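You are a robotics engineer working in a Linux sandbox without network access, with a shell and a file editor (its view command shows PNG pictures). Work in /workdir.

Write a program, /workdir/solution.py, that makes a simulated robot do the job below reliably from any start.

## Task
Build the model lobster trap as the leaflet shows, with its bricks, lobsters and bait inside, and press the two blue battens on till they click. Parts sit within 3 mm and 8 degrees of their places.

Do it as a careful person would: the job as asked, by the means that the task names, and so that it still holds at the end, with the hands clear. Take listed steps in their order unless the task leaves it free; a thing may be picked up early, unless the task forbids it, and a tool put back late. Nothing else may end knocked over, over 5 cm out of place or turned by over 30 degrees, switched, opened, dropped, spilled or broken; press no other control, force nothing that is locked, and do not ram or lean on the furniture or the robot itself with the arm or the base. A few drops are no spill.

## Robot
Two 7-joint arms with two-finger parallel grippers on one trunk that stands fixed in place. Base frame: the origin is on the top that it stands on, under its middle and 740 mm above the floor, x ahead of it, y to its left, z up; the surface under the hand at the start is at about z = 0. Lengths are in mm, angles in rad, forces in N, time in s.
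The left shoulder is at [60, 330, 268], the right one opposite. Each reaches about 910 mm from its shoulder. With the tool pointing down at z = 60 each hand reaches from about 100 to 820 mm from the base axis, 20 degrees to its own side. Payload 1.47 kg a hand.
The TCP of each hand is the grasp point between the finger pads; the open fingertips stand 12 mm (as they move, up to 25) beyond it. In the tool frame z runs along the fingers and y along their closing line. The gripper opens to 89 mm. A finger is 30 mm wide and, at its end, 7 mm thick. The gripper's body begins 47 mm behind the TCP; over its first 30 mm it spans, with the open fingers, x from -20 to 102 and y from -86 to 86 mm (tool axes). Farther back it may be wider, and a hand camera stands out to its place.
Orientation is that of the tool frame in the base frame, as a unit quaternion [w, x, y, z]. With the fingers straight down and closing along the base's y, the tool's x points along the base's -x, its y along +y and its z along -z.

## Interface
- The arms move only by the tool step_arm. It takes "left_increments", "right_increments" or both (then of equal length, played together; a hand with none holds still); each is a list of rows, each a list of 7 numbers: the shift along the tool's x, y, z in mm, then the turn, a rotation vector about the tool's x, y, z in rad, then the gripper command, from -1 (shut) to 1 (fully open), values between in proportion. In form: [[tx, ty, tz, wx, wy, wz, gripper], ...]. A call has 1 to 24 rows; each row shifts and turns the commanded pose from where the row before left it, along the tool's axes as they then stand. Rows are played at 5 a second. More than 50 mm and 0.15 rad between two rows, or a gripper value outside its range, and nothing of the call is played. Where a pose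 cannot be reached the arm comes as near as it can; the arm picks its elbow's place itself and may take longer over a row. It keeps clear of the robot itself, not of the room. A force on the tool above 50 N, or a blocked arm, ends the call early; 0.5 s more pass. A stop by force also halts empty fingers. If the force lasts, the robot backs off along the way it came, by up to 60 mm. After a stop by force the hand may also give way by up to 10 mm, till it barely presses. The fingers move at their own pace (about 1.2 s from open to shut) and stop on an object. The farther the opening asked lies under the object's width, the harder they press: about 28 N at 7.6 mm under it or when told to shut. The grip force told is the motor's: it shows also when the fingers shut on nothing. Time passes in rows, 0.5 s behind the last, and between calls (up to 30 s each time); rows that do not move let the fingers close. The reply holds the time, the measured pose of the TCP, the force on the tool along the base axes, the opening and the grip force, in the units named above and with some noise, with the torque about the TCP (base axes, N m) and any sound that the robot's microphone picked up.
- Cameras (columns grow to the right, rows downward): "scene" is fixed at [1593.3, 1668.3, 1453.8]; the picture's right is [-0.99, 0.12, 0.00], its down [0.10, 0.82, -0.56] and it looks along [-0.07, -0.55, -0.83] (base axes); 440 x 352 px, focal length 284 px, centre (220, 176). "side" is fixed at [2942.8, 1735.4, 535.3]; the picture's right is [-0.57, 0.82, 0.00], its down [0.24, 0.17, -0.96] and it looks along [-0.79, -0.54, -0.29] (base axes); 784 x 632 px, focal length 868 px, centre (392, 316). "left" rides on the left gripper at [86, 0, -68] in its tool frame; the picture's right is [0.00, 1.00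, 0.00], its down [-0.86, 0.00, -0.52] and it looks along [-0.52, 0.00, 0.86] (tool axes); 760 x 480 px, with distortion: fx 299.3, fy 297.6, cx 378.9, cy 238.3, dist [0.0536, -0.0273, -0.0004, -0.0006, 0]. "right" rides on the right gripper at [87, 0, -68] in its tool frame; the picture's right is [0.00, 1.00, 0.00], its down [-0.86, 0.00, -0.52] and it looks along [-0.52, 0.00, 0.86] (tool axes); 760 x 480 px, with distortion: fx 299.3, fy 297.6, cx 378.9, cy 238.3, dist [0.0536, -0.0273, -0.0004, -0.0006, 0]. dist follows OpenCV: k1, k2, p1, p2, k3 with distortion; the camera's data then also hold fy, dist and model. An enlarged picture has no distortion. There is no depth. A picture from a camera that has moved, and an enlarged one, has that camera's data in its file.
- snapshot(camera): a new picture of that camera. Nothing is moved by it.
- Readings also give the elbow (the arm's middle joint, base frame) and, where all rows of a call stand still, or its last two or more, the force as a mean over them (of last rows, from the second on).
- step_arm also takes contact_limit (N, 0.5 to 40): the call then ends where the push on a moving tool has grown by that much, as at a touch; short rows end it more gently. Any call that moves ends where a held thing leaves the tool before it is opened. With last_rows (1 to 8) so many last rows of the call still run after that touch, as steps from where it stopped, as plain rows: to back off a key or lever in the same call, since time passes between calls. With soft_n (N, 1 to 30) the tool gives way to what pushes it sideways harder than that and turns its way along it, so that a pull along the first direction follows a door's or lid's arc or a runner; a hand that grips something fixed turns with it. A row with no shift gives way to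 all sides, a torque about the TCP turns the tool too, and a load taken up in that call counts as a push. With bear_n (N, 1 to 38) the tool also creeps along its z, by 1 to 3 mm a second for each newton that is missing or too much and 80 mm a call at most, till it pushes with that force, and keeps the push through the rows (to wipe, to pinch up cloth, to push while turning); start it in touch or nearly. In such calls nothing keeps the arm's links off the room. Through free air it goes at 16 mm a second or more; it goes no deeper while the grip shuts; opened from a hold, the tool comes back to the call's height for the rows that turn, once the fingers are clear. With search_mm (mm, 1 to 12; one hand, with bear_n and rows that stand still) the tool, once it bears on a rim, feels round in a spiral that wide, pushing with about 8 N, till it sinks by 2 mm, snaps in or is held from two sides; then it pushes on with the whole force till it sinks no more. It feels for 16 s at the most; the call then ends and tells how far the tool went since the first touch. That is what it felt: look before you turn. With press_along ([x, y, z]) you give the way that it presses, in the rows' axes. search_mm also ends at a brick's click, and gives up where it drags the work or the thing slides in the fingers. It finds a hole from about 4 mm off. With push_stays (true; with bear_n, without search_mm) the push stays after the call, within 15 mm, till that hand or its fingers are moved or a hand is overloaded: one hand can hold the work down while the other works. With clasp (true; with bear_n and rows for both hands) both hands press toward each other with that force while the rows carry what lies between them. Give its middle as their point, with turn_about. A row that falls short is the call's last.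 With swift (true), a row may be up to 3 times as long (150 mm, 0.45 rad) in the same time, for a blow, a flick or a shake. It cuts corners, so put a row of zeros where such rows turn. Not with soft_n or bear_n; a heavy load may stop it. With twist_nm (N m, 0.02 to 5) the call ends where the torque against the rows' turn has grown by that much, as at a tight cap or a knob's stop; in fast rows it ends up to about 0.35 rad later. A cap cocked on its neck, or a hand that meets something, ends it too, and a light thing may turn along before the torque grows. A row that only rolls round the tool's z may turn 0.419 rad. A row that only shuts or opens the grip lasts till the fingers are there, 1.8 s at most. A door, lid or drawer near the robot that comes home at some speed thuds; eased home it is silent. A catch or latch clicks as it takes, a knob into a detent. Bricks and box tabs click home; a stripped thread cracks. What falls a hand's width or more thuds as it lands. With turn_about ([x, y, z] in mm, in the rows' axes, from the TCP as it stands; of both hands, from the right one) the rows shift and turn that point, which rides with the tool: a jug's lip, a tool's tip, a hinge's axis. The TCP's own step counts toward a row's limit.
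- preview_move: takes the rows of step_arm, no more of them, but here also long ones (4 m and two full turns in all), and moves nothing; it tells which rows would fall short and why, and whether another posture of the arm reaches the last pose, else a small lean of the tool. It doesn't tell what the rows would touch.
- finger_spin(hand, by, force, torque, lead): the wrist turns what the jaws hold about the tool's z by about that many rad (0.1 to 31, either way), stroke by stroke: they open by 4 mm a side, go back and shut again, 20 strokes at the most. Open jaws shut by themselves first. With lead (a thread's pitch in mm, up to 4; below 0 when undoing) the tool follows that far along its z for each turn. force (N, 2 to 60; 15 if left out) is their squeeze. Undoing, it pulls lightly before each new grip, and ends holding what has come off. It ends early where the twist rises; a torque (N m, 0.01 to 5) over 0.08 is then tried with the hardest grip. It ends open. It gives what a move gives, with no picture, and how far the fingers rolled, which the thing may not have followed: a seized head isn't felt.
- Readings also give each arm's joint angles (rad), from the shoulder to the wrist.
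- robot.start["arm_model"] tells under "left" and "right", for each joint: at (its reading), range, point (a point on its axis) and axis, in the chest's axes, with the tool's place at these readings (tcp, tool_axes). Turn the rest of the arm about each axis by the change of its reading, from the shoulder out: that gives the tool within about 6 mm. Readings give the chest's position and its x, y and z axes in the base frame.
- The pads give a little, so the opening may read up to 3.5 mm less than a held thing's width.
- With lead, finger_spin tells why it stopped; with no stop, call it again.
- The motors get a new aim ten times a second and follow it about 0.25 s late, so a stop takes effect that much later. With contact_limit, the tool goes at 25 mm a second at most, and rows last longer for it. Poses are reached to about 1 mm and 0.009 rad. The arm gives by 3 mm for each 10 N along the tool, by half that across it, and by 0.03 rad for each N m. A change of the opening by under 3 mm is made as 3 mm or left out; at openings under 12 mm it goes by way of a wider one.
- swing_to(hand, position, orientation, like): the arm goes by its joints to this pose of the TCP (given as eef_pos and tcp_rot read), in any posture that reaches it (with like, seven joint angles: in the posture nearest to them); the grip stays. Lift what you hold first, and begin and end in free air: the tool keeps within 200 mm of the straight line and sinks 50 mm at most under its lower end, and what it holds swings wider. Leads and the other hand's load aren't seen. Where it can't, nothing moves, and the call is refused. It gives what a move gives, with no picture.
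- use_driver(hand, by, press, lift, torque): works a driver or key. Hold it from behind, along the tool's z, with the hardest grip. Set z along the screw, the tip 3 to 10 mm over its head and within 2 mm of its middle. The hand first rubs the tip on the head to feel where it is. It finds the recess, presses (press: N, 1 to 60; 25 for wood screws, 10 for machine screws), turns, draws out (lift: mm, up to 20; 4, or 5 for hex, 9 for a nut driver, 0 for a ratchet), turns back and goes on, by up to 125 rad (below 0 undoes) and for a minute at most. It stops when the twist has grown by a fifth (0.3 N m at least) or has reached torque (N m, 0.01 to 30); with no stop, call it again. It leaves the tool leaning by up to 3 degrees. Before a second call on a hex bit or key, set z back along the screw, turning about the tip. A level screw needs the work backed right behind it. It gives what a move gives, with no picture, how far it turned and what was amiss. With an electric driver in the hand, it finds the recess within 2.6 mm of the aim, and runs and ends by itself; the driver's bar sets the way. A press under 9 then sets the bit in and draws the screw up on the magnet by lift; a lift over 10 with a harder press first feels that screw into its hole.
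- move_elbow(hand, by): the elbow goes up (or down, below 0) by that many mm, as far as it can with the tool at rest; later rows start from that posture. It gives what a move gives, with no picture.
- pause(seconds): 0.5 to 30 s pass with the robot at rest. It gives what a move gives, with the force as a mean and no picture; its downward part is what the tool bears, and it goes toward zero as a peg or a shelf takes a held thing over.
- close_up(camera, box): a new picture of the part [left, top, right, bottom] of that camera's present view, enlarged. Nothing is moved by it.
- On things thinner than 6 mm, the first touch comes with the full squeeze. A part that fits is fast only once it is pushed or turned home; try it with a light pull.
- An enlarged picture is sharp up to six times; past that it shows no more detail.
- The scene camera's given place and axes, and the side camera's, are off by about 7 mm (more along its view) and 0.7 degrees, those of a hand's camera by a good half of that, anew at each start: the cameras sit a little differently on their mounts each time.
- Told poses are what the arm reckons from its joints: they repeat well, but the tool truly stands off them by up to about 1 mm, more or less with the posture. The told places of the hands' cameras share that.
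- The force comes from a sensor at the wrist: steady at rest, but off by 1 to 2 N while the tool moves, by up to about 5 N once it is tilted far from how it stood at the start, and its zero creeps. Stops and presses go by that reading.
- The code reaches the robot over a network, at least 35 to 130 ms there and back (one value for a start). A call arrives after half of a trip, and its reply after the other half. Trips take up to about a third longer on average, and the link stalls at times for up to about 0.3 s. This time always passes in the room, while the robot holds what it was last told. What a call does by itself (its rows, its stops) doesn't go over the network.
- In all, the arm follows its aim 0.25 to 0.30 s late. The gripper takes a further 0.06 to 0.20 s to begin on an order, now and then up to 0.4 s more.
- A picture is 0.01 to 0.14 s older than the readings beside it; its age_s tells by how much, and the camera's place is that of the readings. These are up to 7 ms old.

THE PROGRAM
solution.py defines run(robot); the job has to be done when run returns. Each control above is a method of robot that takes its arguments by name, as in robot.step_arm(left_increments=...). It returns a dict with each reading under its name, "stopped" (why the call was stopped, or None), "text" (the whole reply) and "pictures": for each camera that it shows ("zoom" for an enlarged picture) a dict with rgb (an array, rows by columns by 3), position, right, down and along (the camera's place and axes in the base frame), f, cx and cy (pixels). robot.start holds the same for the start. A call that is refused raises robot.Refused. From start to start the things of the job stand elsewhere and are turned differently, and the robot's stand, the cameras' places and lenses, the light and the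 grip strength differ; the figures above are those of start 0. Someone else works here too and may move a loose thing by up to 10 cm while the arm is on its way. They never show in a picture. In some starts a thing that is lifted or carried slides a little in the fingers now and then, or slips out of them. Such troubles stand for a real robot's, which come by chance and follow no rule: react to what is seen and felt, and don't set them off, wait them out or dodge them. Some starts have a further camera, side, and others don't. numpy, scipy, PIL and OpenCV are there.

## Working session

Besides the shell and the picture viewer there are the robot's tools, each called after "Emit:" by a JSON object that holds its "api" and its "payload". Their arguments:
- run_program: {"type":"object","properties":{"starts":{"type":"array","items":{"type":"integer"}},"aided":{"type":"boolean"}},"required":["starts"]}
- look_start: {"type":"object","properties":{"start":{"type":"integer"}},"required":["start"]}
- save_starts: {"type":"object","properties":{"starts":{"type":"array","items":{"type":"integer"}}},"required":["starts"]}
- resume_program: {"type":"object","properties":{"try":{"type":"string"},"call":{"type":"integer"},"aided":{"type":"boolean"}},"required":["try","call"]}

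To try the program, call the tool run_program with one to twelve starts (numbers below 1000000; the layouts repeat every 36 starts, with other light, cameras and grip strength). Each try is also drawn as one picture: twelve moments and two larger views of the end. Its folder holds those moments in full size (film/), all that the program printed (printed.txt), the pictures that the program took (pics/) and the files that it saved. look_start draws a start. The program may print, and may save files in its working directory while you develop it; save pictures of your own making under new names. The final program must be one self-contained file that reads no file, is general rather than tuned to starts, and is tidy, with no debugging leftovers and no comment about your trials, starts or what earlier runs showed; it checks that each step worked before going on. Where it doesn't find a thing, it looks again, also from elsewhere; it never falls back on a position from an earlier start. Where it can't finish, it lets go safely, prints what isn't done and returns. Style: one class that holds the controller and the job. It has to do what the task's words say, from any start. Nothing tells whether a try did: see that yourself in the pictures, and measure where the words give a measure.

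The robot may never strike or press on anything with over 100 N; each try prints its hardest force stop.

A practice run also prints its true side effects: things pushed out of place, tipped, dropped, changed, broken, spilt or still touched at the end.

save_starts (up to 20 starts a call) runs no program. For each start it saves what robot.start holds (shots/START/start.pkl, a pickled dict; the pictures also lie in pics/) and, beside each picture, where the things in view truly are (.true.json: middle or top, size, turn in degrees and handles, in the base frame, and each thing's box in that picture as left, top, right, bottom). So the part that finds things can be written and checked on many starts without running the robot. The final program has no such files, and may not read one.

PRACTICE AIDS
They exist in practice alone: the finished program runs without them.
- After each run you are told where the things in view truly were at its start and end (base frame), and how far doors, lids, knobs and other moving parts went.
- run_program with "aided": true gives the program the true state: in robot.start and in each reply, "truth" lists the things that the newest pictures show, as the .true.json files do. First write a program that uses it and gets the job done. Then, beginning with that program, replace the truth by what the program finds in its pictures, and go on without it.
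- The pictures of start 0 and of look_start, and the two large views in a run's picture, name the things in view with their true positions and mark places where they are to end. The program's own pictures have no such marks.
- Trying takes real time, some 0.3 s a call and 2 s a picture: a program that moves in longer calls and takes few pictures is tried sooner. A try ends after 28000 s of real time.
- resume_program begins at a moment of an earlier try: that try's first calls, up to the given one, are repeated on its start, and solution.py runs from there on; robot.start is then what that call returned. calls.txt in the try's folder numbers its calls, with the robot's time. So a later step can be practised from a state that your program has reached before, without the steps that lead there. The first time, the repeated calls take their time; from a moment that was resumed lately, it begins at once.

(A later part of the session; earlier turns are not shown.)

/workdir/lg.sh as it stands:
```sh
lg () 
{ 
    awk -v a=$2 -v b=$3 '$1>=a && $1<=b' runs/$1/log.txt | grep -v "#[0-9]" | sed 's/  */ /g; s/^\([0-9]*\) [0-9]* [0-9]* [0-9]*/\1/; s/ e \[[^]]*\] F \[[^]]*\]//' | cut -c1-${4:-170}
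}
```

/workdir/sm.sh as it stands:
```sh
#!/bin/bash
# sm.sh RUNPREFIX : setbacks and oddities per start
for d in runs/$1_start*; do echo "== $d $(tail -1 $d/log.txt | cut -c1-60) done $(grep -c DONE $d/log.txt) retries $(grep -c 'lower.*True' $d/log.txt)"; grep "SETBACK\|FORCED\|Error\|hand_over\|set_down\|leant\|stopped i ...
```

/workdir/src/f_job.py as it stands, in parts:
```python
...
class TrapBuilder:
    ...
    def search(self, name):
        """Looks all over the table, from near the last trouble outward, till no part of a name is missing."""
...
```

Emit:
{"api": "run_program", "payload": {"starts": [39,53,19,59,21,132,133,26,27,100,137,102], "aided": true}}

```text
start 39: the program ran to its end; ended at 2316 s after 1045 calls; force stops 0; side effects: none; picture: runs/023_start39/film.png
truly, at the start (base frame, mm): trap floor middle [441.0, -24.0, 23.0], turned 143.0 degrees; side panel middle [620.0, -270.0, 52.0], turned 132.0 degrees; side panel middle [583.0, -304.0, 52.0], turned 132.0 degrees; top lath middle [765.0, -139.0, 30.0], turned 132.0 degrees; top lath middle [731.0, -170.0, 30.0], turned 132.0 degrees; top lath middle [697.0, -201.0, 30.0], turned 132.0 degrees; top lath middle [663.0, -232.0, 30.0], turned 132.0 degrees; end frame middle [262.0, 71.0, 61.0], turned 135.0 degrees; end frame middle [198.0, 134.0, 61.0], turned 135.0 degrees; net frame middle [230.0, 102.0, 53.0], turned 135.0 degrees; ballast brick middle [413.0, 315.0, 12.0], turned -46.0 degrees; toy lobster middle [385.0, 230.0, 21.0], turned 135.0 degrees; ballast brick middle [286.0, 223.0, 27.0], turned 135.0 degrees; toy lobster middle [307.0, 308.0, 21.0], turned 135.0 degrees; model buoy middle [205.0, 311.0, 53.0], turned 135.0 degrees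; blue batten middle [156.0, 177.0, 24.0], turned 135.0 degrees
truly, at the end (base frame, mm): trap floor middle [447.0, -28.0, 23.0], turned 145.0 degrees; side panel middle [402.0, -94.0, 55.0], turned 145.0 degrees; side panel middle [493.0, 37.0, 55.0], turned 145.0 degrees; top lath middle [476.0, -117.0, 118.0], turned 145.0 degrees; top lath middle [437.0, -44.0, 107.0], turned 145.0 degrees; top lath middle [458.0, -14.0, 107.0], turned 145.0 degrees; top lath middle [478.0, 16.0, 107.0], turned 145.0 degrees; end frame middle [542.0, -95.0, 64.0], turned 145.0 degrees; end frame middle [353.0, 38.0, 64.0], turned 145.0 degrees; net frame middle [448.0, -28.0, 56.0], turned 145.0 degrees; ballast brick middle [464.0, -105.0, 15.0], turned -35.0 degrees; toy lobster middle [422.0, 33.0, 19.0], turned 145.0 degrees; ballast brick middle [526.0, -18.0, 15.0], turned 145.0 degrees; toy lobster middle [381.0, -25.0, 19.0], turned 145.0 degrees; bait bead middle [495.0, -60.0, 20.0], turned 63.0 degrees; model buoy middle [205.0, 311.0, 53.0], turned 135.0 degrees
solution.py:1029: RuntimeWarning: divide by zero encountered in divide
  x, y = x / z, y / z
solution.py:1035: RuntimeWarning: invalid value encountered in subtract
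  along = (field[:, :count, 0] * (dy * dy - dx * dx) - 2 * field[:, :count, 1] * dx * dy) / (dx * dx + dy * dy + 1e-12)
solution.py:1035: RuntimeWarning: invalid value encountered in multiply
  along = (field[:, :count, 0] * (dy * dy - dx * dx) - 2 * field[:, :count, 1] * dx * dy) / (dx * dx + dy * dy + 1e-12)
Stopped because a lath isn't to be found. Not fitted: lath, buoy, batten, batten.

start 53: the program ran to its end; ended at 962 s after 496 calls; force stops 0; side effects: none; picture: runs/023_start53/film.png
truly, at the start (base frame, mm): trap floor middle [530.0, 76.0, 23.0], turned 90.0 degrees; side panel middle [431.0, -219.0, 52.0], turned 91.0 degrees; side panel middle [381.0, -220.0, 52.0], turned 91.0 degrees; top lath middle [627.0, -216.0, 30.0], turned 91.0 degrees; top lath middle [581.0, -217.0, 30.0], turned 91.0 degrees; top lath middle [535.0, -218.0, 30.0], turned 91.0 degrees; top lath middle [489.0, -218.0, 30.0], turned 91.0 degrees; end frame middle [428.0, 265.0, 61.0], turned 94.0 degrees; end frame middle [422.0, 355.0, 61.0], turned 94.0 degrees; net frame middle [425.0, 310.0, 53.0], turned 94.0 degrees; ballast brick middle [468.0, 535.0, 12.0], turned -174.0 degrees; toy lobster middle [626.0, 303.0, 21.0], turned 94.0 degrees; ballast brick middle [553.0, 327.0, 27.0], turned -7.0 degrees; toy lobster middle [618.0, 413.0, 21.0], turned 94.0 degrees; bait bead middle [547.0, 433.0, 32.0], turned 94.0 degrees; model buoy middle [544.0, 483.0, 53.0], turned 94.0 degrees
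truly, at the end (base frame, mm): trap floor middle [531.0, 76.0, 23.0], turned 90.0 degrees; side panel middle [611.0, 76.0, 55.0], turned -90.0 degrees; side panel middle [451.0, 76.0, 55.0], turned 90.0 degrees; top lath middle [477.0, 76.0, 107.0], turned 90.0 degrees; top lath middle [549.0, 76.0, 107.0], turned 90.0 degrees; top lath middle [513.0, 75.0, 107.0], turned 90.0 degrees; top lath middle [585.0, 76.0, 107.0], turned 90.0 degrees; end frame middle [531.0, -39.0, 64.0], turned -90.0 degrees; end frame middle [531.0, 190.0, 64.0], turned 90.0 degrees; net frame middle [531.0, 76.0, 56.0], turned 90.0 degrees; ballast brick middle [478.0, 18.0, 15.0], turned -90.0 degrees; toy lobster middle [567.0, 132.0, 19.0], turned 90.0 degrees; ballast brick middle [584.0, 18.0, 15.0], turned 90.0 degrees; toy lobster middle [494.0, 132.0, 19.0], turned 90.0 degrees; bait bead middle [531.0, 18.0, 20.0], turned 93.0 degrees; model buoy middle [530.0, 75.0, 138.0], turned 95.0 degrees

start 19: the program ran to its end; ended at 848 s after 447 calls; force stops 0; side effects: none; picture: runs/023_start19/film.png
truly, at the start (base frame, mm): trap floor middle [503.0, -40.0, 23.0], turned 96.0 degrees; side panel middle [428.0, -332.0, 52.0], turned 87.0 degrees; side panel middle [378.0, -330.0, 52.0], turned 87.0 degrees; top lath middle [624.0, -343.0, 30.0], turned 87.0 degrees; top lath middle [578.0, -340.0, 30.0], turned 87.0 degrees; top lath middle [532.0, -338.0, 30.0], turned 87.0 degrees; top lath middle [486.0, -335.0, 30.0], turned 87.0 degrees; end frame middle [441.0, 163.0, 61.0], turned 88.0 degrees; end frame middle [444.0, 253.0, 61.0], turned 88.0 degrees; net frame middle [442.0, 208.0, 53.0], turned 88.0 degrees; ballast brick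 middle [551.0, 141.0, 27.0], turned -151.0 degrees; toy lobster middle [642.0, 182.0, 21.0], turned 88.0 degrees; ballast brick middle [569.0, 249.0, 27.0], turned 88.0 degrees; toy lobster middle [645.0, 292.0, 21.0], turned 88.0 degrees; bait bead middle [548.0, 305.0, 32.0], turned 106.0 degrees; model buoy middle [557.0, 462.0, 15.0], turned -4.0 degrees
truly, at the end (base frame, mm): trap floor middle [503.0, -40.0, 23.0], turned 95.0 degrees; side panel middle [583.0, -33.0, 55.0], turned 95.0 degrees; side panel middle [424.0, -48.0, 55.0], turned 95.0 degrees; top lath middle [450.0, -45.0, 107.0], turned 96.0 degrees; top lath middle [522.0, -38.0, 107.0], turned 95.0 degrees; top lath middle [487.0, -41.0, 107.0], turned 95.0 degrees; top lath middle [558.0, -35.0, 107.0], turned 95.0 degrees; end frame middle [515.0, -154.0, 64.0], turned -85.0 degrees; end frame middle [493.0, 74.0, 64.0], turned -85.0 degrees; net frame middle [504.0, -40.0, 56.0], turned -84.0 degrees; ballast brick middle [562.0, -93.0, 15.0], turned 95.0 degrees; toy lobster middle [534.0, 19.0, 19.0], turned 95.0 degrees; ballast brick middle [456.0, -103.0, 15.0], turned 95.0 degrees; toy lobster middle [463.0, 12.0, 19.0], turned 95.0 degrees; bait bead middle [509.0, -98.0, 20.0], turned 118.0 degrees; model buoy middle [504.0, -40.0, 138.0], turned 176.0 degrees

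start 59: the program ran to its end; ended at 999 s after 490 calls; force stops 0; side effects: none; picture: runs/023_start59/film.png
truly, at the start (base frame, mm): trap floor middle [461.0, 7.0, 23.0], turned -129.0 degrees; side panel middle [614.0, -276.0, 52.0], turned 142.0 degrees; side panel middle [583.0, -315.0, 52.0], turned 142.0 degrees; top lath middle [733.0, -120.0, 30.0], turned 142.0 degrees; top lath middle [705.0, -157.0, 30.0], turned 142.0 degrees; top lath middle [677.0, -193.0, 30.0], turned 142.0 degrees; top lath middle [649.0, -230.0, 30.0], turned 142.0 degrees; end frame middle [262.0, 71.0, 61.0], turned 135.0 degrees; end frame middle [198.0, 134.0, 61.0], turned 135.0 degrees; net frame middle [230.0, 102.0, 53.0], turned 135.0 degrees; ballast brick middle [359.0, 127.0, 27.0], turned 125.0 degrees; toy lobster middle [385.0, 230.0, 21.0], turned 135.0 degrees; ballast brick middle [286.0, 223.0, 27.0], turned 135.0 degrees; toy lobster middle [307.0, 308.0, 21.0], turned 135.0 degrees; bait bead middle [240.0, 276.0, 32.0], turned 135.0 degrees; model buoy middle [205.0, 311.0, 53.0], turned 135.0 degrees
truly, at the end (base frame, mm): trap floor middle [462.0, 7.0, 23.0], turned -129.0 degrees; side panel middle [400.0, 59.0, 55.0], turned 50.0 degrees; side panel middle [524.0, -43.0, 55.0], turned 50.0 degrees; top lath middle [503.0, -27.0, 107.0], turned 50.0 degrees; top lath middle [476.0, -4.0, 107.0], turned -129.0 degrees; top lath middle [448.0, 19.0, 107.0], turned -130.0 degrees; top lath middle [420.0, 42.0, 107.0], turned -130.0 degrees; end frame middle [535.0, 96.0, 64.0], turned -129.0 degrees; end frame middle [389.0, -81.0, 64.0], turned 51.0 degrees; net frame middle [462.0, 8.0, 56.0], turned 50.0 degrees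; ballast brick middle [458.0, 85.0, 15.0], turned 51.0 degrees; toy lobster middle [398.0, -14.0, 19.0], turned -130.0 degrees; ballast brick middle [539.0, 17.0, 15.0], turned 50.0 degrees; toy lobster middle [454.0, -59.0, 19.0], turned -129.0 degrees; bait bead middle [499.0, 53.0, 20.0], turned 82.0 degrees; model buoy middle [462.0, 8.0, 138.0], turned -170.0 degrees

start 21: the program ran to its end; ended at 912 s after 472 calls; force stops 0; side effects: none; picture: runs/023_start21/film.png
truly, at the start (base frame, mm): trap floor middle [550.0, -111.0, 23.0], turned -168.0 degrees; side panel middle [439.0, -421.0, 52.0], turned 91.0 degrees; side panel middle [389.0, -422.0, 52.0], turned 91.0 degrees; top lath middle [635.0, -418.0, 30.0], turned 91.0 degrees; top lath middle [589.0, -418.0, 30.0], turned 91.0 degrees; top lath middle [543.0, -419.0, 30.0], turned 91.0 degrees; top lath middle [497.0, -420.0, 30.0], turned 91.0 degrees; end frame middle [435.0, 65.0, 61.0], turned 90.0 degrees; end frame middle [435.0, 155.0, 61.0], turned 90.0 degrees; net frame middle [435.0, 110.0, 53.0], turned 90.0 degrees; ballast brick middle [560.0, 70.0, 27.0], turned 90.0 degrees; toy lobster middle [635.0, 90.0, 21.0], turned 90.0 degrees; ballast brick middle [559.0, 175.0, 27.0], turned -99.0 degrees; toy lobster middle [635.0, 200.0, 21.0], turned 90.0 degrees; bait bead middle [576.0, 236.0, 32.0], turned 114.0 degrees; model buoy middle [623.0, 279.0, 33.0], turned -135.0 degrees
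truly, at the end (base frame, mm): trap floor middle [550.0, -111.0, 23.0], turned -168.0 degrees; side panel middle [534.0, -33.0, 55.0], turned 12.0 degrees; side panel middle [567.0, -189.0, 55.0], turned 12.0 degrees; top lath middle [554.0, -128.0, 107.0], turned 12.0 degrees; top lath middle [547.0, -93.0, 107.0], turned 12.0 degrees; top lath middle [562.0, -163.0, 107.0], turned 12.0 degrees; top lath middle [539.0, -58.0, 107.0], turned -168.0 degrees; end frame middle [663.0, -86.0, 64.0], turned 12.0 degrees; end frame middle [438.0, -136.0, 64.0], turned 12.0 degrees; net frame middle [550.0, -111.0, 56.0], turned 12.0 degrees; ballast brick middle [618.0, -151.0, 15.0], turned -168.0 degrees; toy lobster middle [503.0, -158.0, 19.0], turned -168.0 degrees; ballast brick middle [596.0, -47.0, 15.0], turned 12.0 degrees; toy lobster middle [488.0, -89.0, 19.0], turned -168.0 degrees; bait bead middle [607.0, -99.0, 20.0], turned 49.0 degrees; model buoy middle [550.0, -111.0, 138.0], turned -177.0 degrees

start 132: the program ran to its end; ended at 909 s after 471 calls; force stops 0; side effects: none; picture: runs/023_start132/film.png
truly, at the start (base frame, mm): trap floor middle [499.0, -47.0, 23.0], turned 92.0 degrees; side panel middle [435.0, -337.0, 52.0], turned 84.0 degrees; side panel middle [385.0, -332.0, 52.0], turned 84.0 degrees; top lath middle [630.0, -357.0, 30.0], turned 84.0 degrees; top lath middle [584.0, -353.0, 30.0], turned 84.0 degrees; top lath middle [538.0, -348.0, 30.0], turned 84.0 degrees; top lath middle [493.0, -343.0, 30.0], turned 84.0 degrees; end frame middle [433.0, 164.0, 61.0], turned 93.0 degrees; end frame middle [427.0, 254.0, 61.0], turned 93.0 degrees; net frame middle [430.0, 209.0, 53.0], turned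 93.0 degrees; ballast brick middle [566.0, 170.0, 27.0], turned 115.0 degrees; toy lobster middle [631.0, 201.0, 21.0], turned 93.0 degrees; ballast brick middle [552.0, 261.0, 27.0], turned 93.0 degrees; toy lobster middle [625.0, 311.0, 21.0], turned 93.0 degrees; bait bead middle [553.0, 331.0, 32.0], turned 93.0 degrees; model buoy middle [550.0, 381.0, 53.0], turned 93.0 degrees
truly, at the end (base frame, mm): trap floor middle [500.0, -48.0, 23.0], turned 92.0 degrees; side panel middle [580.0, -45.0, 55.0], turned 92.0 degrees; side panel middle [420.0, -50.0, 55.0], turned 92.0 degrees; top lath middle [554.0, -47.0, 107.0], turned 92.0 degrees; top lath middle [445.0, -50.0, 107.0], turned 92.0 degrees; top lath middle [482.0, -49.0, 107.0], turned 92.0 degrees; top lath middle [518.0, -47.0, 107.0], turned 92.0 degrees; end frame middle [503.0, -163.0, 64.0], turned 92.0 degrees; end frame middle [497.0, 67.0, 64.0], turned 92.0 degrees; net frame middle [500.0, -48.0, 56.0], turned -88.0 degrees; ballast brick middle [555.0, -104.0, 15.0], turned 92.0 degrees; toy lobster middle [535.0, 9.0, 19.0], turned 92.0 degrees; ballast brick middle [448.0, -107.0, 15.0], turned 92.0 degrees; toy lobster middle [463.0, 7.0, 19.0], turned 92.0 degrees; bait bead middle [503.0, -106.0, 20.0], turned -83.0 degrees; model buoy middle [500.0, -48.0, 138.0], turned 115.0 degrees

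start 133: the program ran to its end; ended at 1205 s after 580 calls; force stops 0; side effects: lt buoy on the floor; picture: runs/023_start133/film.png
truly, at the start (base frame, mm): trap floor middle [524.0, 16.0, 23.0], turned 85.0 degrees; side panel middle [430.0, -275.0, 52.0], turned 88.0 degrees; side panel middle [380.0, -274.0, 52.0], turned 88.0 degrees; top lath middle [626.0, -281.0, 30.0], turned 88.0 degrees; top lath middle [580.0, -280.0, 30.0], turned 88.0 degrees; top lath middle [534.0, -278.0, 30.0], turned 88.0 degrees; top lath middle [488.0, -277.0, 30.0], turned 88.0 degrees; end frame middle [435.0, 215.0, 61.0], turned 90.0 degrees; end frame middle [435.0, 305.0, 61.0], turned 90.0 degrees; net frame middle [435.0, 260.0, 53.0], turned 90.0 degrees; ballast brick middle [712.0, 311.0, 12.0], turned -77.0 degrees; toy lobster middle [635.0, 240.0, 21.0], turned 90.0 degrees; ballast brick middle [547.0, 290.0, 27.0], turned 75.0 degrees; toy lobster middle [635.0, 350.0, 21.0], turned 90.0 degrees; bait bead middle [583.0, 228.0, 32.0], turned 92.0 degrees; model buoy middle [558.0, 508.0, 15.0], turned 3.0 degrees
truly, at the end (base frame, mm): trap floor middle [526.0, 17.0, 23.0], turned 82.0 degrees; side panel middle [605.0, 6.0, 55.0], turned 82.0 degrees; side panel middle [447.0, 29.0, 55.0], turned -98.0 degrees; top lath middle [544.0, 14.0, 107.0], turned -98.0 degrees; top lath middle [509.0, 19.0, 107.0], turned -98.0 degrees; top lath middle [473.0, 24.0, 107.0], turned -98.0 degrees; top lath middle [579.0, 9.0, 107.0], turned -98.0 degrees; end frame middle [543.0, 131.0, 64.0], turned 82.0 degrees; end frame middle [509.0, -97.0, 64.0], turned -98.0 degrees; net frame middle [526.0, 17.0, 56.0], turned 82.0 degrees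; ballast brick middle [466.0, -32.0, 15.0], turned -98.0 degrees; toy lobster middle [498.0, 78.0, 19.0], turned 81.0 degrees; ballast brick middle [571.0, -48.0, 15.0], turned 82.0 degrees; toy lobster middle [570.0, 67.0, 19.0], turned 82.0 degrees; bait bead middle [518.0, -40.0, 20.0], turned 103.0 degrees; model buoy middle [828.0, 516.0, -725.0], turned 30.0 degrees
Stopped because the fingers can't get at the buoy. Not fitted: buoy, batten, batten.

start 26: the program ran to its end; ended at 835 s after 439 calls; force stops 0; side effects: none; picture: runs/023_start26/film.png
truly, at the start (base frame, mm): trap floor middle [483.0, 52.0, 23.0], turned 89.0 degrees; side panel middle [435.0, -229.0, 52.0], turned 89.0 degrees; side panel middle [385.0, -229.0, 52.0], turned 89.0 degrees; top lath middle [631.0, -233.0, 30.0], turned 89.0 degrees; top lath middle [585.0, -232.0, 30.0], turned 89.0 degrees; top lath middle [539.0, -231.0, 30.0], turned 89.0 degrees; top lath middle [493.0, -230.0, 30.0], turned 89.0 degrees; end frame middle [431.0, 260.0, 61.0], turned 87.0 degrees; end frame middle [435.0, 350.0, 61.0], turned 87.0 degrees; net frame middle [433.0, 305.0, 53.0], turned 87.0 degrees; ballast brick middle [684.0, 467.0, 27.0], turned 11.0 degrees; toy lobster middle [632.0, 276.0, 21.0], turned 87.0 degrees; ballast brick middle [560.0, 344.0, 27.0], turned 87.0 degrees; toy lobster middle [637.0, 386.0, 21.0], turned 87.0 degrees; bait bead middle [577.0, 266.0, 32.0], turned -156.0 degrees; model buoy middle [571.0, 464.0, 53.0], turned 87.0 degrees
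truly, at the end (base frame, mm): trap floor middle [483.0, 52.0, 23.0], turned 89.0 degrees; side panel middle [563.0, 51.0, 55.0], turned 89.0 degrees; side panel middle [402.0, 53.0, 55.0], turned 89.0 degrees; top lath middle [429.0, 53.0, 107.0], turned 89.0 degrees; top lath middle [465.0, 52.0, 107.0], turned 89.0 degrees; top lath middle [502.0, 52.0, 107.0], turned 89.0 degrees; top lath middle [537.0, 51.0, 107.0], turned 89.0 degrees; end frame middle [481.0, -63.0, 64.0], turned -91.0 degrees; end frame middle [485.0, 167.0, 64.0], turned 89.0 degrees; net frame middle [483.0, 52.0, 56.0], turned 89.0 degrees; ballast brick middle [535.0, -7.0, 15.0], turned -91.0 degrees; toy lobster middle [448.0, 109.0, 19.0], turned 90.0 degrees; ballast brick middle [429.0, -5.0, 15.0], turned 89.0 degrees; toy lobster middle [519.0, 108.0, 19.0], turned 89.0 degrees; bait bead middle [482.0, -5.0, 20.0], turned -156.0 degrees; model buoy middle [483.0, 52.0, 138.0], turned -170.0 degrees

start 27: the program ran to its end; ended at 934 s after 479 calls; force stops 0; side effects: none; picture: runs/023_start27/film.png
truly, at the start (base frame, mm): trap floor middle [456.0, -44.0, 23.0], turned 4.0 degrees; side panel middle [438.0, -330.0, 52.0], turned 92.0 degrees; side panel middle [388.0, -331.0, 52.0], turned 92.0 degrees; top lath middle [634.0, -324.0, 30.0], turned 92.0 degrees; top lath middle [588.0, -325.0, 30.0], turned 92.0 degrees; top lath middle [542.0, -327.0, 30.0], turned 92.0 degrees; top lath middle [496.0, -328.0, 30.0], turned 92.0 degrees; end frame middle [419.0, 162.0, 61.0], turned 89.0 degrees; end frame middle [420.0, 252.0, 61.0], turned 89.0 degrees; net frame middle [419.0, 207.0, 53.0], turned 89.0 degrees; ballast brick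 middle [544.0, 166.0, 27.0], turned 89.0 degrees; toy lobster middle [619.0, 185.0, 21.0], turned 89.0 degrees; ballast brick middle [545.0, 251.0, 27.0], turned 89.0 degrees; toy lobster middle [621.0, 295.0, 21.0], turned 89.0 degrees; bait bead middle [564.0, 307.0, 32.0], turned -2.0 degrees; model buoy middle [552.0, 371.0, 53.0], turned 89.0 degrees
truly, at the end (base frame, mm): trap floor middle [458.0, -43.0, 23.0], turned 4.0 degrees; side panel middle [464.0, -122.0, 55.0], turned 4.0 degrees; side panel middle [453.0, 37.0, 55.0], turned -176.0 degrees; top lath middle [455.0, 10.0, 107.0], turned -176.0 degrees; top lath middle [457.0, -25.0, 107.0], turned 4.0 degrees; top lath middle [462.0, -98.0, 107.0], turned -176.0 degrees; top lath middle [459.0, -61.0, 107.0], turned -176.0 degrees; end frame middle [344.0, -51.0, 64.0], turned 4.0 degrees; end frame middle [574.0, -36.0, 64.0], turned -176.0 degrees; net frame middle [459.0, -43.0, 56.0], turned -176.0 degrees; ballast brick middle [398.0, 7.0, 15.0], turned 4.0 degrees; toy lobster middle [512.0, -3.0, 19.0], turned 4.0 degrees; ballast brick middle [405.0, -100.0, 15.0], turned 4.0 degrees; toy lobster middle [517.0, -75.0, 19.0], turned 4.0 degrees; bait bead middle [400.0, -47.0, 20.0], turned -64.0 degrees; model buoy middle [458.0, -43.0, 138.0], turned -159.0 degrees

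start 100: the program ran to its end; ended at 938 s after 489 calls; force stops 0; side effects: none; picture: runs/023_start100/film.png
truly, at the start (base frame, mm): trap floor middle [485.0, -28.0, 23.0], turned 93.0 degrees; side panel middle [435.0, -354.0, 52.0], turned 98.0 degrees; side panel middle [386.0, -360.0, 52.0], turned 98.0 degrees; top lath middle [630.0, -328.0, 30.0], turned 98.0 degrees; top lath middle [584.0, -334.0, 30.0], turned 98.0 degrees; top lath middle [539.0, -340.0, 30.0], turned 98.0 degrees; top lath middle [493.0, -346.0, 30.0], turned 98.0 degrees; end frame middle [423.0, 170.0, 61.0], turned 88.0 degrees; end frame middle [425.0, 260.0, 61.0], turned 88.0 degrees; net frame middle [424.0, 215.0, 53.0], turned 88.0 degrees; ballast brick middle [708.0, 350.0, 12.0], turned -96.0 degrees; toy lobster middle [623.0, 189.0, 21.0], turned 88.0 degrees; ballast brick middle [560.0, 240.0, 27.0], turned -134.0 degrees; toy lobster middle [627.0, 299.0, 21.0], turned 88.0 degrees; bait bead middle [539.0, 314.0, 32.0], turned -88.0 degrees; model buoy middle [559.0, 376.0, 53.0], turned 88.0 degrees
truly, at the end (base frame, mm): trap floor middle [485.0, -29.0, 23.0], turned 93.0 degrees; side panel middle [565.0, -25.0, 55.0], turned 93.0 degrees; side panel middle [405.0, -32.0, 55.0], turned 93.0 degrees; top lath middle [431.0, -32.0, 107.0], turned 93.0 degrees; top lath middle [468.0, -30.0, 107.0], turned 93.0 degrees; top lath middle [540.0, -27.0, 107.0], turned 93.0 degrees; top lath middle [504.0, -28.0, 107.0], turned 93.0 degrees; end frame middle [480.0, 86.0, 64.0], turned 93.0 degrees; end frame middle [491.0, -144.0, 64.0], turned -87.0 degrees; net frame middle [485.0, -29.0, 56.0], turned -87.0 degrees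; ballast brick middle [435.0, -89.0, 15.0], turned -87.0 degrees; toy lobster middle [518.0, 29.0, 19.0], turned 93.0 degrees; ballast brick middle [541.0, -84.0, 15.0], turned -88.0 degrees; toy lobster middle [447.0, 26.0, 19.0], turned 93.0 degrees; bait bead middle [488.0, -87.0, 20.0], turned 69.0 degrees; model buoy middle [485.0, -29.0, 138.0], turned 127.0 degrees

start 137: the program ran to its end; ended at 891 s after 467 calls; force stops 0; side effects: none; picture: runs/023_start137/film.png
truly, at the start (base frame, mm): trap floor middle [580.0, -59.0, 23.0], turned 1.0 degrees; side panel middle [435.0, -339.0, 52.0], turned 84.0 degrees; side panel middle [386.0, -333.0, 52.0], turned 84.0 degrees; top lath middle [630.0, -360.0, 30.0], turned 84.0 degrees; top lath middle [584.0, -355.0, 30.0], turned 84.0 degrees; top lath middle [539.0, -350.0, 30.0], turned 84.0 degrees; top lath middle [493.0, -345.0, 30.0], turned 84.0 degrees; end frame middle [435.0, 165.0, 61.0], turned 90.0 degrees; end frame middle [435.0, 255.0, 61.0], turned 90.0 degrees; net frame middle [435.0, 210.0, 53.0], turned 90.0 degrees; ballast brick middle [560.0, 170.0, 27.0], turned 90.0 degrees; toy lobster middle [635.0, 190.0, 21.0], turned 90.0 degrees; ballast brick middle [560.0, 255.0, 27.0], turned 90.0 degrees; toy lobster middle [635.0, 300.0, 21.0], turned 90.0 degrees; bait bead middle [541.0, 318.0, 32.0], turned 46.0 degrees; model buoy middle [618.0, 459.0, 15.0], turned 177.0 degrees
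truly, at the end (base frame, mm): trap floor middle [580.0, -59.0, 23.0], turned 1.0 degrees; side panel middle [582.0, -139.0, 55.0], turned 1.0 degrees; side panel middle [579.0, 22.0, 55.0], turned 1.0 degrees; top lath middle [580.0, -4.0, 107.0], turned -179.0 degrees; top lath middle [581.0, -112.0, 107.0], turned -179.0 degrees; top lath middle [580.0, -40.0, 107.0], turned -179.0 degrees; top lath middle [581.0, -76.0, 107.0], turned -179.0 degrees; end frame middle [466.0, -60.0, 64.0], turned -179.0 degrees; end frame middle [696.0, -56.0, 64.0], turned -179.0 degrees; net frame middle [581.0, -58.0, 56.0], turned -179.0 degrees; ballast brick middle [524.0, -113.0, 15.0], turned 1.0 degrees; toy lobster middle [637.0, -94.0, 19.0], turned 2.0 degrees; ballast brick middle [522.0, -6.0, 15.0], turned 1.0 degrees; toy lobster middle [636.0, -22.0, 19.0], turned 1.0 degrees; bait bead middle [522.0, -60.0, 20.0], turned 113.0 degrees; model buoy middle [581.0, -58.0, 138.0], turned -46.0 degrees

start 102: the program ran to its end; ended at 974 s after 498 calls; force stops 0; side effects: none; picture: runs/023_start102/film.png
truly, at the start (base frame, mm): trap floor middle [474.0, -41.0, 23.0], turned 87.0 degrees; side panel middle [428.0, -340.0, 52.0], turned 85.0 degrees; side panel middle [379.0, -335.0, 52.0], turned 85.0 degrees; top lath middle [624.0, -357.0, 30.0], turned 85.0 degrees; top lath middle [578.0, -353.0, 30.0], turned 85.0 degrees; top lath middle [532.0, -349.0, 30.0], turned 85.0 degrees; top lath middle [486.0, -345.0, 30.0], turned 85.0 degrees; end frame middle [431.0, 161.0, 61.0], turned 92.0 degrees; end frame middle [428.0, 251.0, 61.0], turned 92.0 degrees; net frame middle [429.0, 206.0, 53.0], turned 92.0 degrees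; ballast brick middle [555.0, 170.0, 27.0], turned 92.0 degrees; toy lobster middle [630.0, 192.0, 21.0], turned 92.0 degrees; ballast brick middle [540.0, 227.0, 27.0], turned 171.0 degrees; toy lobster middle [627.0, 302.0, 21.0], turned 92.0 degrees; bait bead middle [573.0, 354.0, 32.0], turned -122.0 degrees; model buoy middle [626.0, 386.0, 33.0], turned -130.0 degrees
truly, at the end (base frame, mm): trap floor middle [474.0, -41.0, 23.0], turned 87.0 degrees; side panel middle [554.0, -45.0, 55.0], turned 87.0 degrees; side panel middle [394.0, -37.0, 55.0], turned 87.0 degrees; top lath middle [493.0, -42.0, 107.0], turned 87.0 degrees; top lath middle [528.0, -45.0, 107.0], turned 87.0 degrees; top lath middle [421.0, -38.0, 107.0], turned 87.0 degrees; top lath middle [456.0, -41.0, 107.0], turned 87.0 degrees; end frame middle [468.0, -156.0, 64.0], turned -93.0 degrees; end frame middle [481.0, 74.0, 64.0], turned 87.0 degrees; net frame middle [474.0, -42.0, 56.0], turned -93.0 degrees; ballast brick middle [419.0, -96.0, 15.0], turned 87.0 degrees; toy lobster middle [514.0, 13.0, 19.0], turned 87.0 degrees; ballast brick middle [524.0, -102.0, 15.0], turned 87.0 degrees; toy lobster middle [442.0, 16.0, 19.0], turned 87.0 degrees; bait bead middle [472.0, -98.0, 20.0], turned 87.0 degrees; model buoy middle [474.0, -42.0, 138.0], turned -93.0 degrees
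```

```bash
cd /workdir && cp -r src src_023 && ./sm.sh 023 150 14; grep -c "> swin" runs/023*/log.txt | tr '\n' ' '
```

```text
== runs/023_start100 489 938 102 1990  END rss 311 done 17 retries 0
142 332 63 695 set_down [454.92 487.5 30.24]
386 764 91 1561 > step l 15 [505.7 82.4 190.2] e [-26.1 110.5 0.5] F [ 0.3 -0.7 0.5] g 0.0 q3 -0.53 q7 -2.33 L97 heard: thud | stopped in row 10 (left
386 764 91 1561 SETBACK the buoy slipped out of the fingers
== runs/023_start102 498 974 100 2014  END rss 346 done 17 retries 0
359 698 84 1443 set_down [422.5 482.5 15. ]
381 754 86 1533 > step l 21 [460.7 370.5 173.2] e [-290. 36.6 -270.7] F [-0.2 1.2 -0.3] g 0.0 q3 0.35 q7 -0.44 L53 heard: thud | stopped in row 6 (lef
381 754 86 1533 SETBACK the buoy slipped out of the fingers
423 849 93 1705 SETBACK the batten isn't where it was
== runs/023_start132 471 909 93 1941  END rss 312 done 17 retries 0
198 449 62 915 SETBACK the side panel slipped out of the fingers
== runs/023_start133 580 1205 175 2474  END rss 557 done 14 retries 2
125 297 54 644 SETBACK the brick slipped out of the fingers
141 341 66 720 set_down [437.5 540.08 30.24]
184 442 74 895 set_down [437.5 535. 25.72]
461 929 103 2052 SETBACK the buoy doesn't go into its seat
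464 938 103 2072 > step l 24 [551.3 413. 172.8] e [-69.1 -13.2 62.3] F [ 0.6 1.6 -0.7] g 0.0 q3 -0.14 q7 0.17 L102 heard: thud, thud | stopped in row 
464 938 103 2072 SETBACK the buoy slipped out of the fingers
465 942 103 2078 > step l 20 8 [517. 433. 265.9] e [-0.9 -0.1 -0.8] F [ 0.6 0.8 -0.5] g 0.0 q3 -0.18 q7 0.24 L103 heard: thud
519 1076 141 2288 SETBACK the fingers can't get at the buoy
528 1098 146 2320 SETBACK the fingers can't get at the buoy
536 1114 151 2345 SETBACK the fingers can't get at the buoy
544 1130 156 2366 SETBACK the fingers can't get at the buoy
552 1146 161 2391 SETBACK the fingers can't get at the buoy
560 1162 166 2414 SETBACK the fingers can't get at the buoy
568 1178 171 2439 SETBACK the fingers can't get at the buoy
== runs/023_start137 467 891 91 1877  END rss 315 done 17 retries 0
415 792 87 1666 SETBACK the batten isn't where it was
== runs/023_start19 447 848 93 1845  END rss 316 done 17 retries 0
== runs/023_start21 472 912 93 1919  END rss 317 done 17 retries 0
316 643 78 1317 > swin r 0 [ 623.4 -417.3 355.1] e [ 4.8 332.4 -3. ] F [-0.7 -0.1 0.4] g 28.4 q3 0.73 q7 -1.58 L30 the right upper arm leant on someth
365 720 84 1484 set_down [450. 382.5 15. ]
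== runs/023_start26 439 835 88 1721  END rss 317 done 17 retries 0
== runs/023_start27 479 934 96 2043  END rss 345 done 17 retries 1
235 511 68 1125 SETBACK the end frame slipped out of the fingers
315 658 79 1425 SETBACK the lath slipped out of the fingers
== runs/023_start39 1045 2316 390 4248  END rss 579 done 13 retries 6
147 342 61 728 set_down [505. 135. -0.28]
197 450 64 1050 SETBACK the brick doesn't go into its seat
238 543 67 1375 SETBACK the brick doesn't go into its seat
281 634 69 1674 SETBACK the brick doesn't go into its seat
283 638 69 1681 set_down [504.33 131.47 13.98]
520 1089 113 2492 set_down [ 327.5 -142.5 15.72]
564 1180 118 2636 SETBACK the lath doesn't sit in its seat
677 1448 180 2989 SETBACK the fingers didn't get hold of the lath
711 1532 207 3110 SETBACK the fingers can't get at the lath
850 1867 284 3593 SETBACK the lath isn't where it was
1041 2304 390 4234 SETBACK a lath isn't to be found
== runs/023_start53 496 962 99 2002  END rss 318 done 17 retries 0
95 239 51 503 > swin l 0 [621.6 367.3 338.3] e [241.4 55.1 21. ] F [-0.2 -0.4 -0.7] g 30.8 q3 0.55 q7 1.68 L18 the left upper arm leant on something, 
95 239 51 503 SETBACK stopped (left hand): the arm was blocked; the commanded pose is now the measured one
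98 245 51 510 > step l 11 [457.1 547.9 315.6] e [ 0.1 -0.7 -0.3] F [ 0.5 0.2 -0.3] g 88.4 q3 0.26 q7 1.88 L27 the left upper arm leant on something, u
164 381 62 759 > step l 1 [466.8 553.5 30.2] e [-0.2 -0. -0.7] F [0.3 0.2 0. ] g 55.9 q3 -0.01 q7 0.53 L34 the left upper arm leant on something, up t
165 384 62 765 set_down [345. 585. -0.28]
== runs/023_start59 490 999 99 2132  END rss 318 done 17 retries 0
56 175 47 366 SETBACK swing_to was refused: it found no way there; nothing moved
134 331 55 678 SETBACK the brick slipped out of the fingers
404 842 91 1754 SETBACK the batten isn't where it was
runs/023_start100/log.txt:3 runs/023_start102/log.txt:3 runs/023_start132/log.txt:3 runs/023_start133/log.txt:3 runs/023_start137/log.txt:2 runs/023_start19/log.txt:4 runs/023_start21/log.txt:4 runs/023_start26/log.txt:2 runs/023_start27/log.txt:2 runs/023_start39/log.txt:8 runs/023_start53/log.txt:8 runs/023_start59/log.txt:8 
```

```bash
cd /workdir && . ./lg.sh; awk '$1>=428 && $1<=465' runs/023_start133/log.txt | sed 's/  */ /g; s/^\([0-9]*\) [0-9]* [0-9]* [0-9]*/\1/; s/ q3 .* L[-0-9]*//' | cut -c1-200
```

```text
428 > step r 15 [368. 73.1 288.8] e [-0.6 0.6 -0.1] F [0.2 0.7 0.1] g 88.8 
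429 #210 buoy [145] sh 0.72 ti 1.00 n 65 d [-0.28 -0.94 0.03] deg [-0.01 -0. -0.16]
430 > step l 20 8 [556.7 508.7 66.4] e [-0.4 -0.3 -0.1] F [ 0.4 1. -0.4] g 40.5 
431 #211 buoy [146] sh 0.80 ti 1.00 n 126 d [0.13 0.24 0.11] deg [-0.01 -0. 0.17]
432 > step l 2 8 [556.6 510.2 61. ] e [ 0.2 -0.4 -1.3] F [ 0.5 0.9 -0.3] g 40.5 
433 > step l 10 8 [557.5 508. 28.1] e [-0.5 0.3 1.3] F [ 0.4 1.1 -0.2] g 40.5 
434 > step l 1 [557.4 508.1 28.3] e [-0.5 0.2 1. ] F [-0.1 1. 0.3] g 29.7 
435 > step l 12 [556.5 508.7 168.6] e [-0.1 -0.6 0.5] F [-0.3 0.9 -1. ] g 29.7 
435 insert
436 > step l 24 [538.3 115.5 182.4] e [-56.6 46.6 -50.3] F [-0.1 1. -1. ] g 29.7 
437 > step l 8 [534.1 26.7 185.7] e [-1.4 -1.6 0.2] F [ 0.3 0.9 -0.9] g 29.7 
438 > move l 0 17.42855582151617 [534.2 26.7 186. ] e [-1.2 -1.7 -0.1] F [ 0.1 0.9 -0.6] g 29.7 
438 watch right buoy [524.23 15.6 102. ] [-13.91 0. 36.84]
440 #212 trap [148] sh 0.79 ti 0.97 n 697 d [ 0.52 -0.26 0.49] deg [-0.05 0.06 0.02]
440 #213 trap [147] sh 0.69 ti 0.95 n 416 d [-1.3 0.19 -0.75] deg [ 0.04 -0.01 -0.11]
440 #214 buoy [147, 148] sh 0.68 ti 1.00 n 209 d [-0.16 -0.17 0.64] deg [ 0.51 -0.51 -0.01]
440 #215 buoy [147, 148] sh 0.72 ti 1.00 n 208 d [-0.19 -0.09 1.01] deg [ 0.74 -0.68 -0.03]
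441 > step l 7 8 [531.9 27.1 155.1] e [-0.3 0. 0. ] F [ 0.3 0.8 -0.8] g 29.7 
443 #216 trap [149, 150] sh 0.77 ti 0.94 n 693 d [ 0.21 -0.01 -0.18] deg [-0.02 0. 0.02]
443 #217 buoy [149, 150] sh 0.75 ti 1.00 n 208 d [-0.32 -0.18 0.22] deg [-0.58 -0.02 -0.04]
443 #218 buoy [149, 150] sh 0.75 ti 1.00 n 208 d [-0.39 -0.22 0.23] deg [-0.67 0.07 -0.04]
443 lower [532.34 27.16 137.03] False
444 > step l 3 8 [532. 27.1 150. ] e [ 0.5 0.2 -0.2] F [ 0.3 0.8 -0.8] g 29.7 
445 > step l 6 6 [532.1 26.8 145.2] e [ 7.2 0.1 -6.5] F [-0.2 1. -1. ] g 29.7 stopped in row 5 (left hand): TOUCH
446 > step l 2 [532.4 27. 150.5] e [-0. -0.1 -0.5] F [ 0.1 0.9 -0.9] g 29.7 
447 > step l 1 8 [532.5 27. 154.9] e [-0.1 -0.2 0.1] F [ 0.1 0.7 -1. ] g 29.7 
449 #219 trap [151, 152] sh 0.75 ti 0.97 n 701 d [0.01 0.02 0.06] deg [0.04 0.05 0. ]
449 #220 buoy [151, 152] sh 0.76 ti 1.00 n 208 d [-0.06 0.01 0.07] deg [-0.35 -0.06 -0.01]
449 #221 buoy [151, 152] sh 0.76 ti 1.00 n 208 d [-0.08 0. 0.08] deg [-0.33 -0.07 -0.01]
449 lower [532.48 27.1 137.07] True
450 > step l 3 8 [532.4 27.3 149.7] e [ 0. 0.2 -0.2] F [ 0.5 0.8 -1. ] g 29.7 
451 > step l 6 6 [532.6 26.9 139.4] e [ 2.8 -0.2 -2.6] F [0.4 1.3 0.2] g 29.7 stopped in row 6 (left hand): TOUCH
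452 > step l 4 [533. 27.6 139.1] e [-0.8 0.1 -0.4] F [-2.2 3.1 8.6] g 29.7 the left tool went since the first touch: [0.1, 1.4, -0.3]
453 > step l 11 12 [532.8 27.5 139.2] e [ 11.1 0.2 -11.7] F [1.5 1.1 0. ] g 29.7 stopped in row 6 (left hand): TOUCH
454 > step l 2 [531.7 27.8 143.8] e [-0. 1.1 0.6] F [ 1.2 1. -1.6] g 29.7 
455 > step l 3 8 [532.6 27. 155.1] e [ 0. -0.2 -0. ] F [ 0.5 1.3 -1.1] g 29.7 
457 #222 trap [153, 154] sh 0.74 ti 0.95 n 718 d [1.69 0.61 0.34] deg [ 0.15 -0.03 -2.51]
457 #223 buoy [153, 154] sh 0.74 ti 1.00 n 208 d [ 0.07 0.06 -0.17] deg [ 0.47 -0.34 -0. ]
457 #224 buoy [153, 154] sh 0.72 ti 1.00 n 218 d [ 0.16 0.06 -0.29] deg [ 0.58 -0.44 -0. ]
457 lower [534.55 27.06 137.47] True
458 > step l 3 8 [534.2 27. 150.1] e [0.3 0.2 0.1] F [ 0.4 1.5 -0.9] g 29.7 
459 > step l 6 6 [535.1 27.3 139.4] e [ 2.1 -0.2 -2.8] F [ 0.1 1.3 -0.3] g 29.7 stopped in row 6 (left hand): TOUCH
460 > step l 11 12 [535.2 27. 139.5] e [ 11.2 -0.3 -11.4] F [ 0.2 1.7 -0.1] g 29.7 stopped in row 6 (left hand): TOUCH
461 > step l 2 [534.6 27.2 144.1] e [-0.1 0.6 0.4] F [ 0.4 0.6 -0.9] g 29.7 
461 SETBACK the buoy doesn't go into its seat
461 recover
462 > step r 2 [368.1 73. 288.7] e [0. 0. 0.] F [-0.1 0.9 0.1] g 88.8 
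463 > step l 8 [535.3 26.9 185.9] e [ 0.2 -0.7 -0.4] F [ 0.3 0.9 -1.5] g 29.7 
464 > step l 24 [551.3 413. 172.8] e [-69.1 -13.2 62.3] F [ 0.6 1.6 -0.7] g 0.0 heard: thud, thud | stopped in row 24 (left hand): the held thing left the tool; the commanded pose is now the measured 
464 SETBACK the buoy slipped out of the fingers
464 recover
465 > step l 20 8 [517. 433. 265.9] e [-0.9 -0.1 -0.8] F [ 0.6 0.8 -0.5] g 0.0 heard: thud
```

```bash
cd /workdir && grep -h "leant" runs/023*/log.txt | sed 's/  */ /g; s/ e \[[^]]*\] F \[[^]]*\]//' | cut -c1-260; . ./lg.sh; lg 023_start53 92 99 200; lg 023_start21 313 319 200
```

```text
316 643 78 1317 > swin r 0 [ 623.4 -417.3 355.1] g 28.4 q3 0.73 q7 -1.58 L30 the right upper arm leant on something, up to 12 N
95 239 51 503 > swin l 0 [621.6 367.3 338.3] g 30.8 q3 0.55 q7 1.68 L18 the left upper arm leant on something, up to 16 N | stops so far: 1 | stopped (left hand): the arm was blocked; the commanded pose is now the measured one
98 245 51 510 > step l 11 [457.1 547.9 315.6] g 88.4 q3 0.26 q7 1.88 L27 the left upper arm leant on something, up to 7 N | stops so far: 1
164 381 62 759 > step l 1 [466.8 553.5 30.2] g 55.9 q3 -0.01 q7 0.53 L34 the left upper arm leant on something, up to 6 N | stops so far: 1
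92 > step r 18 [ 379.4 -520.3 380.1] g 88.7 q3 -0.71 q7 1.35 L129 
93 > move r 0 27.57299551527842 [ 379.5 -520.4 380.2] g 88.7 q3 -0.47 q7 1.21 L110 
94 > step l 14 [567.3 125.4 355.2] g 30.8 q3 -0.69 q7 1.83 L31 
94 swing left [619.64 404.85 354.86] 0.75
95 > swin l 0 [621.6 367.3 338.3] g 30.8 q3 0.55 q7 1.68 L18 the left upper arm leant on something, up to 16 N | stops so far: 1 | stopped (left hand): the arm was blocked; the commanded pose is now t
95 SETBACK stopped (left hand): the arm was blocked; the commanded pose is now the measured one
95 recover
96 > step l 2 [621.6 367.4 338.1] g 30.8 q3 0.55 q7 1.68 L18 stops so far: 1
97 > step r 2 [ 379.5 -520.5 380.2] g 88.7 q3 -0.47 q7 1.21 L110 stops so far: 1
97 review [619.1 412.94 20.68]
97 inspect [619.1 412.94 20. ] 200 3
98 > step l 11 [457.1 547.9 315.6] g 88.4 q3 0.26 q7 1.88 L27 the left upper arm leant on something, up to 7 N | stops so far: 1
313 > step l 18 [382.3 521.9 377. ] g 88.8 q3 -0.61 q7 1.26 L107 
314 > move l 0 20.058505928568707 [382.2 522. 377. ] g 88.8 q3 -0.49 q7 1.21 L99 
315 > step r 14 [546.1 -94. 355.1] g 28.4 q3 -0.15 q7 0.21 L31 
315 swing right [ 623.35 -416.78 354.96] 0.75
316 > swin r 0 [ 623.4 -417.3 355.1] g 28.4 q3 0.73 q7 -1.58 L30 the right upper arm leant on something, up to 12 N
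317 > step r 10 [ 633.4 -418.4 164.8] g 28.4 q3 0.66 q7 -1.52 L31 
317 watch left lath [ 554.2 -129.01 102. ] [-0. 0. 27.]
318 > step l 18 [582. 29.5 341.2] g 88.8 q3 0.04 q7 1.91 L75 
```

```bash
cd /workdir && cat > t_short.py <<'EOF'
import re,glob,collections,sys,numpy as np
np.set_printoptions(precision=1,suppress=True,linewidth=220)
out=collections.defaultdict(list)
for f in sorted(glob.glob('runs/019*/log.txt')+glob.glob('runs/02[3-9]*/log.txt')):
    L=open(f).read().split('\n')
    for i,l in enumerate(L):
        m=re.search(r'fit_in ([a-z ]+) \[',l)
        if m: name=m[1]
        m=re.search(r'plan .* to .* z \[(.*)\] True',l)
        if m: tilt=np.degrees(np.arccos(min(1,-float(m[1].split()[2]))))
        m=re.search(r' lower \[(.*)\] (\w+)',l)
        if m:
            gz=float(m[1].split()[2]); zs=[]; j=i+1
            while '> step' in L[j]:
                zs.append((float(re.search(r'\[([^\]]*)\]',L[j])[1].split()[2])-gz,'TOUCH' in L[j])); j+=1
            ok='release' in L[j]
            out[name].append((ok,zs,tilt,f[5:-8],L[i].split()[0]))
for n,v in out.items():
    z=np.array([x[1][-1][0] for x in v if x[0]]); print(n,len(v),'ok',len(z),np.percentile(z,[0,10,50,90,100]),'touch %.2f'%np.mean([x[1][-1][1] for x in v if x[0]]),'extra push',sum(len(x[1])>2 for x in v if x[0]))
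    for x in v:
        if not x[0] or n=='buoy' and x[2]>20: print('     ',x[0],x[3],x[4],'tilt %.0f'%x[2],' '.join('%.1f%s'%(a,'T'*b) for a,b in x[1]))
EOF
python t_short.py
```

```text
bead 22 ok 22 [-0.1  0.1  0.3  0.7  0.9] touch 0.09 extra push 0
lobster 46 ok 43 [-0.3  0.1  0.4  0.6  0.9] touch 0.14 extra push 0
      False 019_start13 82 tilt 0 11.6 7.2T 12.4 17.5
      False 019_start13 110 tilt 0 12.2 7.5T 12.1 17.9
      False 019_start23 267 tilt 0 11.5 7.5T 12.5 16.8
brick 51 ok 42 [-0.2  0.2  0.6  1.   1.4] touch 0.10 extra push 1
      False 023_start39 177 tilt 0 8.1 2.9T 2.8T 7.7 14.4
      False 023_start39 184 tilt 0 7.8 3.1T 2.9 2.7T 7.3 14.3
      False 023_start39 192 tilt 0 8.8 3.3T 3.1 3.0T 7.7
      False 023_start39 218 tilt 0 8.5 3.2T 3.0T 8.0 13.6
      False 023_start39 225 tilt 0 8.7 2.8T 2.9 2.9T 7.4 14.1
      False 023_start39 233 tilt 0 9.0 3.3T 3.2 3.2T 7.8
      False 023_start39 261 tilt 0 8.9 2.9T 2.9T 7.8 14.0
      False 023_start39 268 tilt 0 7.8 2.7T 2.8 3.0T 8.1 13.7
      False 023_start39 276 tilt 0 8.7 2.6T 2.7 2.7T 7.3
side panel 45 ok 42 [-1.8 -0.5  0.1  0.4  0.9] touch 0.12 extra push 7
      False 019_start13 206 tilt 0 14.6 11.4T 16.1 20.3
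      False 019_start13 212 tilt 0 14.8 12.2T 6.0 6.0T 11.2 20.2
      False 023_start27 189 tilt 0 14.8 10.7T 15.2 19.5
end frame 42 ok 42 [-0.3 -0.1  0.3  0.7  1. ] touch 0.12 extra push 1
net frame 21 ok 21 [-0.6 -0.2 -0.   0.3  0.8] touch 0.00 extra push 0
lath 84 ok 84 [-1.   0.   0.4  0.8  2. ] touch 0.06 extra push 2
buoy 23 ok 19 [-1.6 -1.1 -0.5  1.2  1.6] touch 0.11 extra push 2
      True 019_start12 386 tilt 45 12.0 -0.6
      False 019_start13 391 tilt 45 12.0 8.4T 13.9 17.9
      True 019_start13 397 tilt 45 12.3 6.9T 0.2
      True 019_start15 483 tilt 45 12.3 1.1
      True 019_start23 578 tilt 30 12.8 1.2
      True 019_start6 450 tilt 45 12.4 -0.5
      True 023_start100 414 tilt 45 13.7 1.6T 1.6T
      True 023_start102 411 tilt 45 12.8 1.0
      False 023_start133 443 tilt 45 13.0 8.2T 13.5 17.9
      False 023_start133 449 tilt 45 12.6 2.3T 2.0 2.1T 6.7 18.0
      False 023_start133 457 tilt 45 12.6 1.9T 2.0T 6.6
      True 023_start137 370 tilt 45 12.7 -0.8
      True 023_start19 374 tilt 45 12.8 -0.2
      True 023_start21 395 tilt 45 12.7 -0.4
      True 023_start59 392 tilt 30 13.2 1.2T
batten 39 ok 38 [0.8 1.3 1.7 2.1 2.4] touch 0.39 extra push 0
      False 019_start18 415 tilt 0 8.9 7.5T 12.4 16.0
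```

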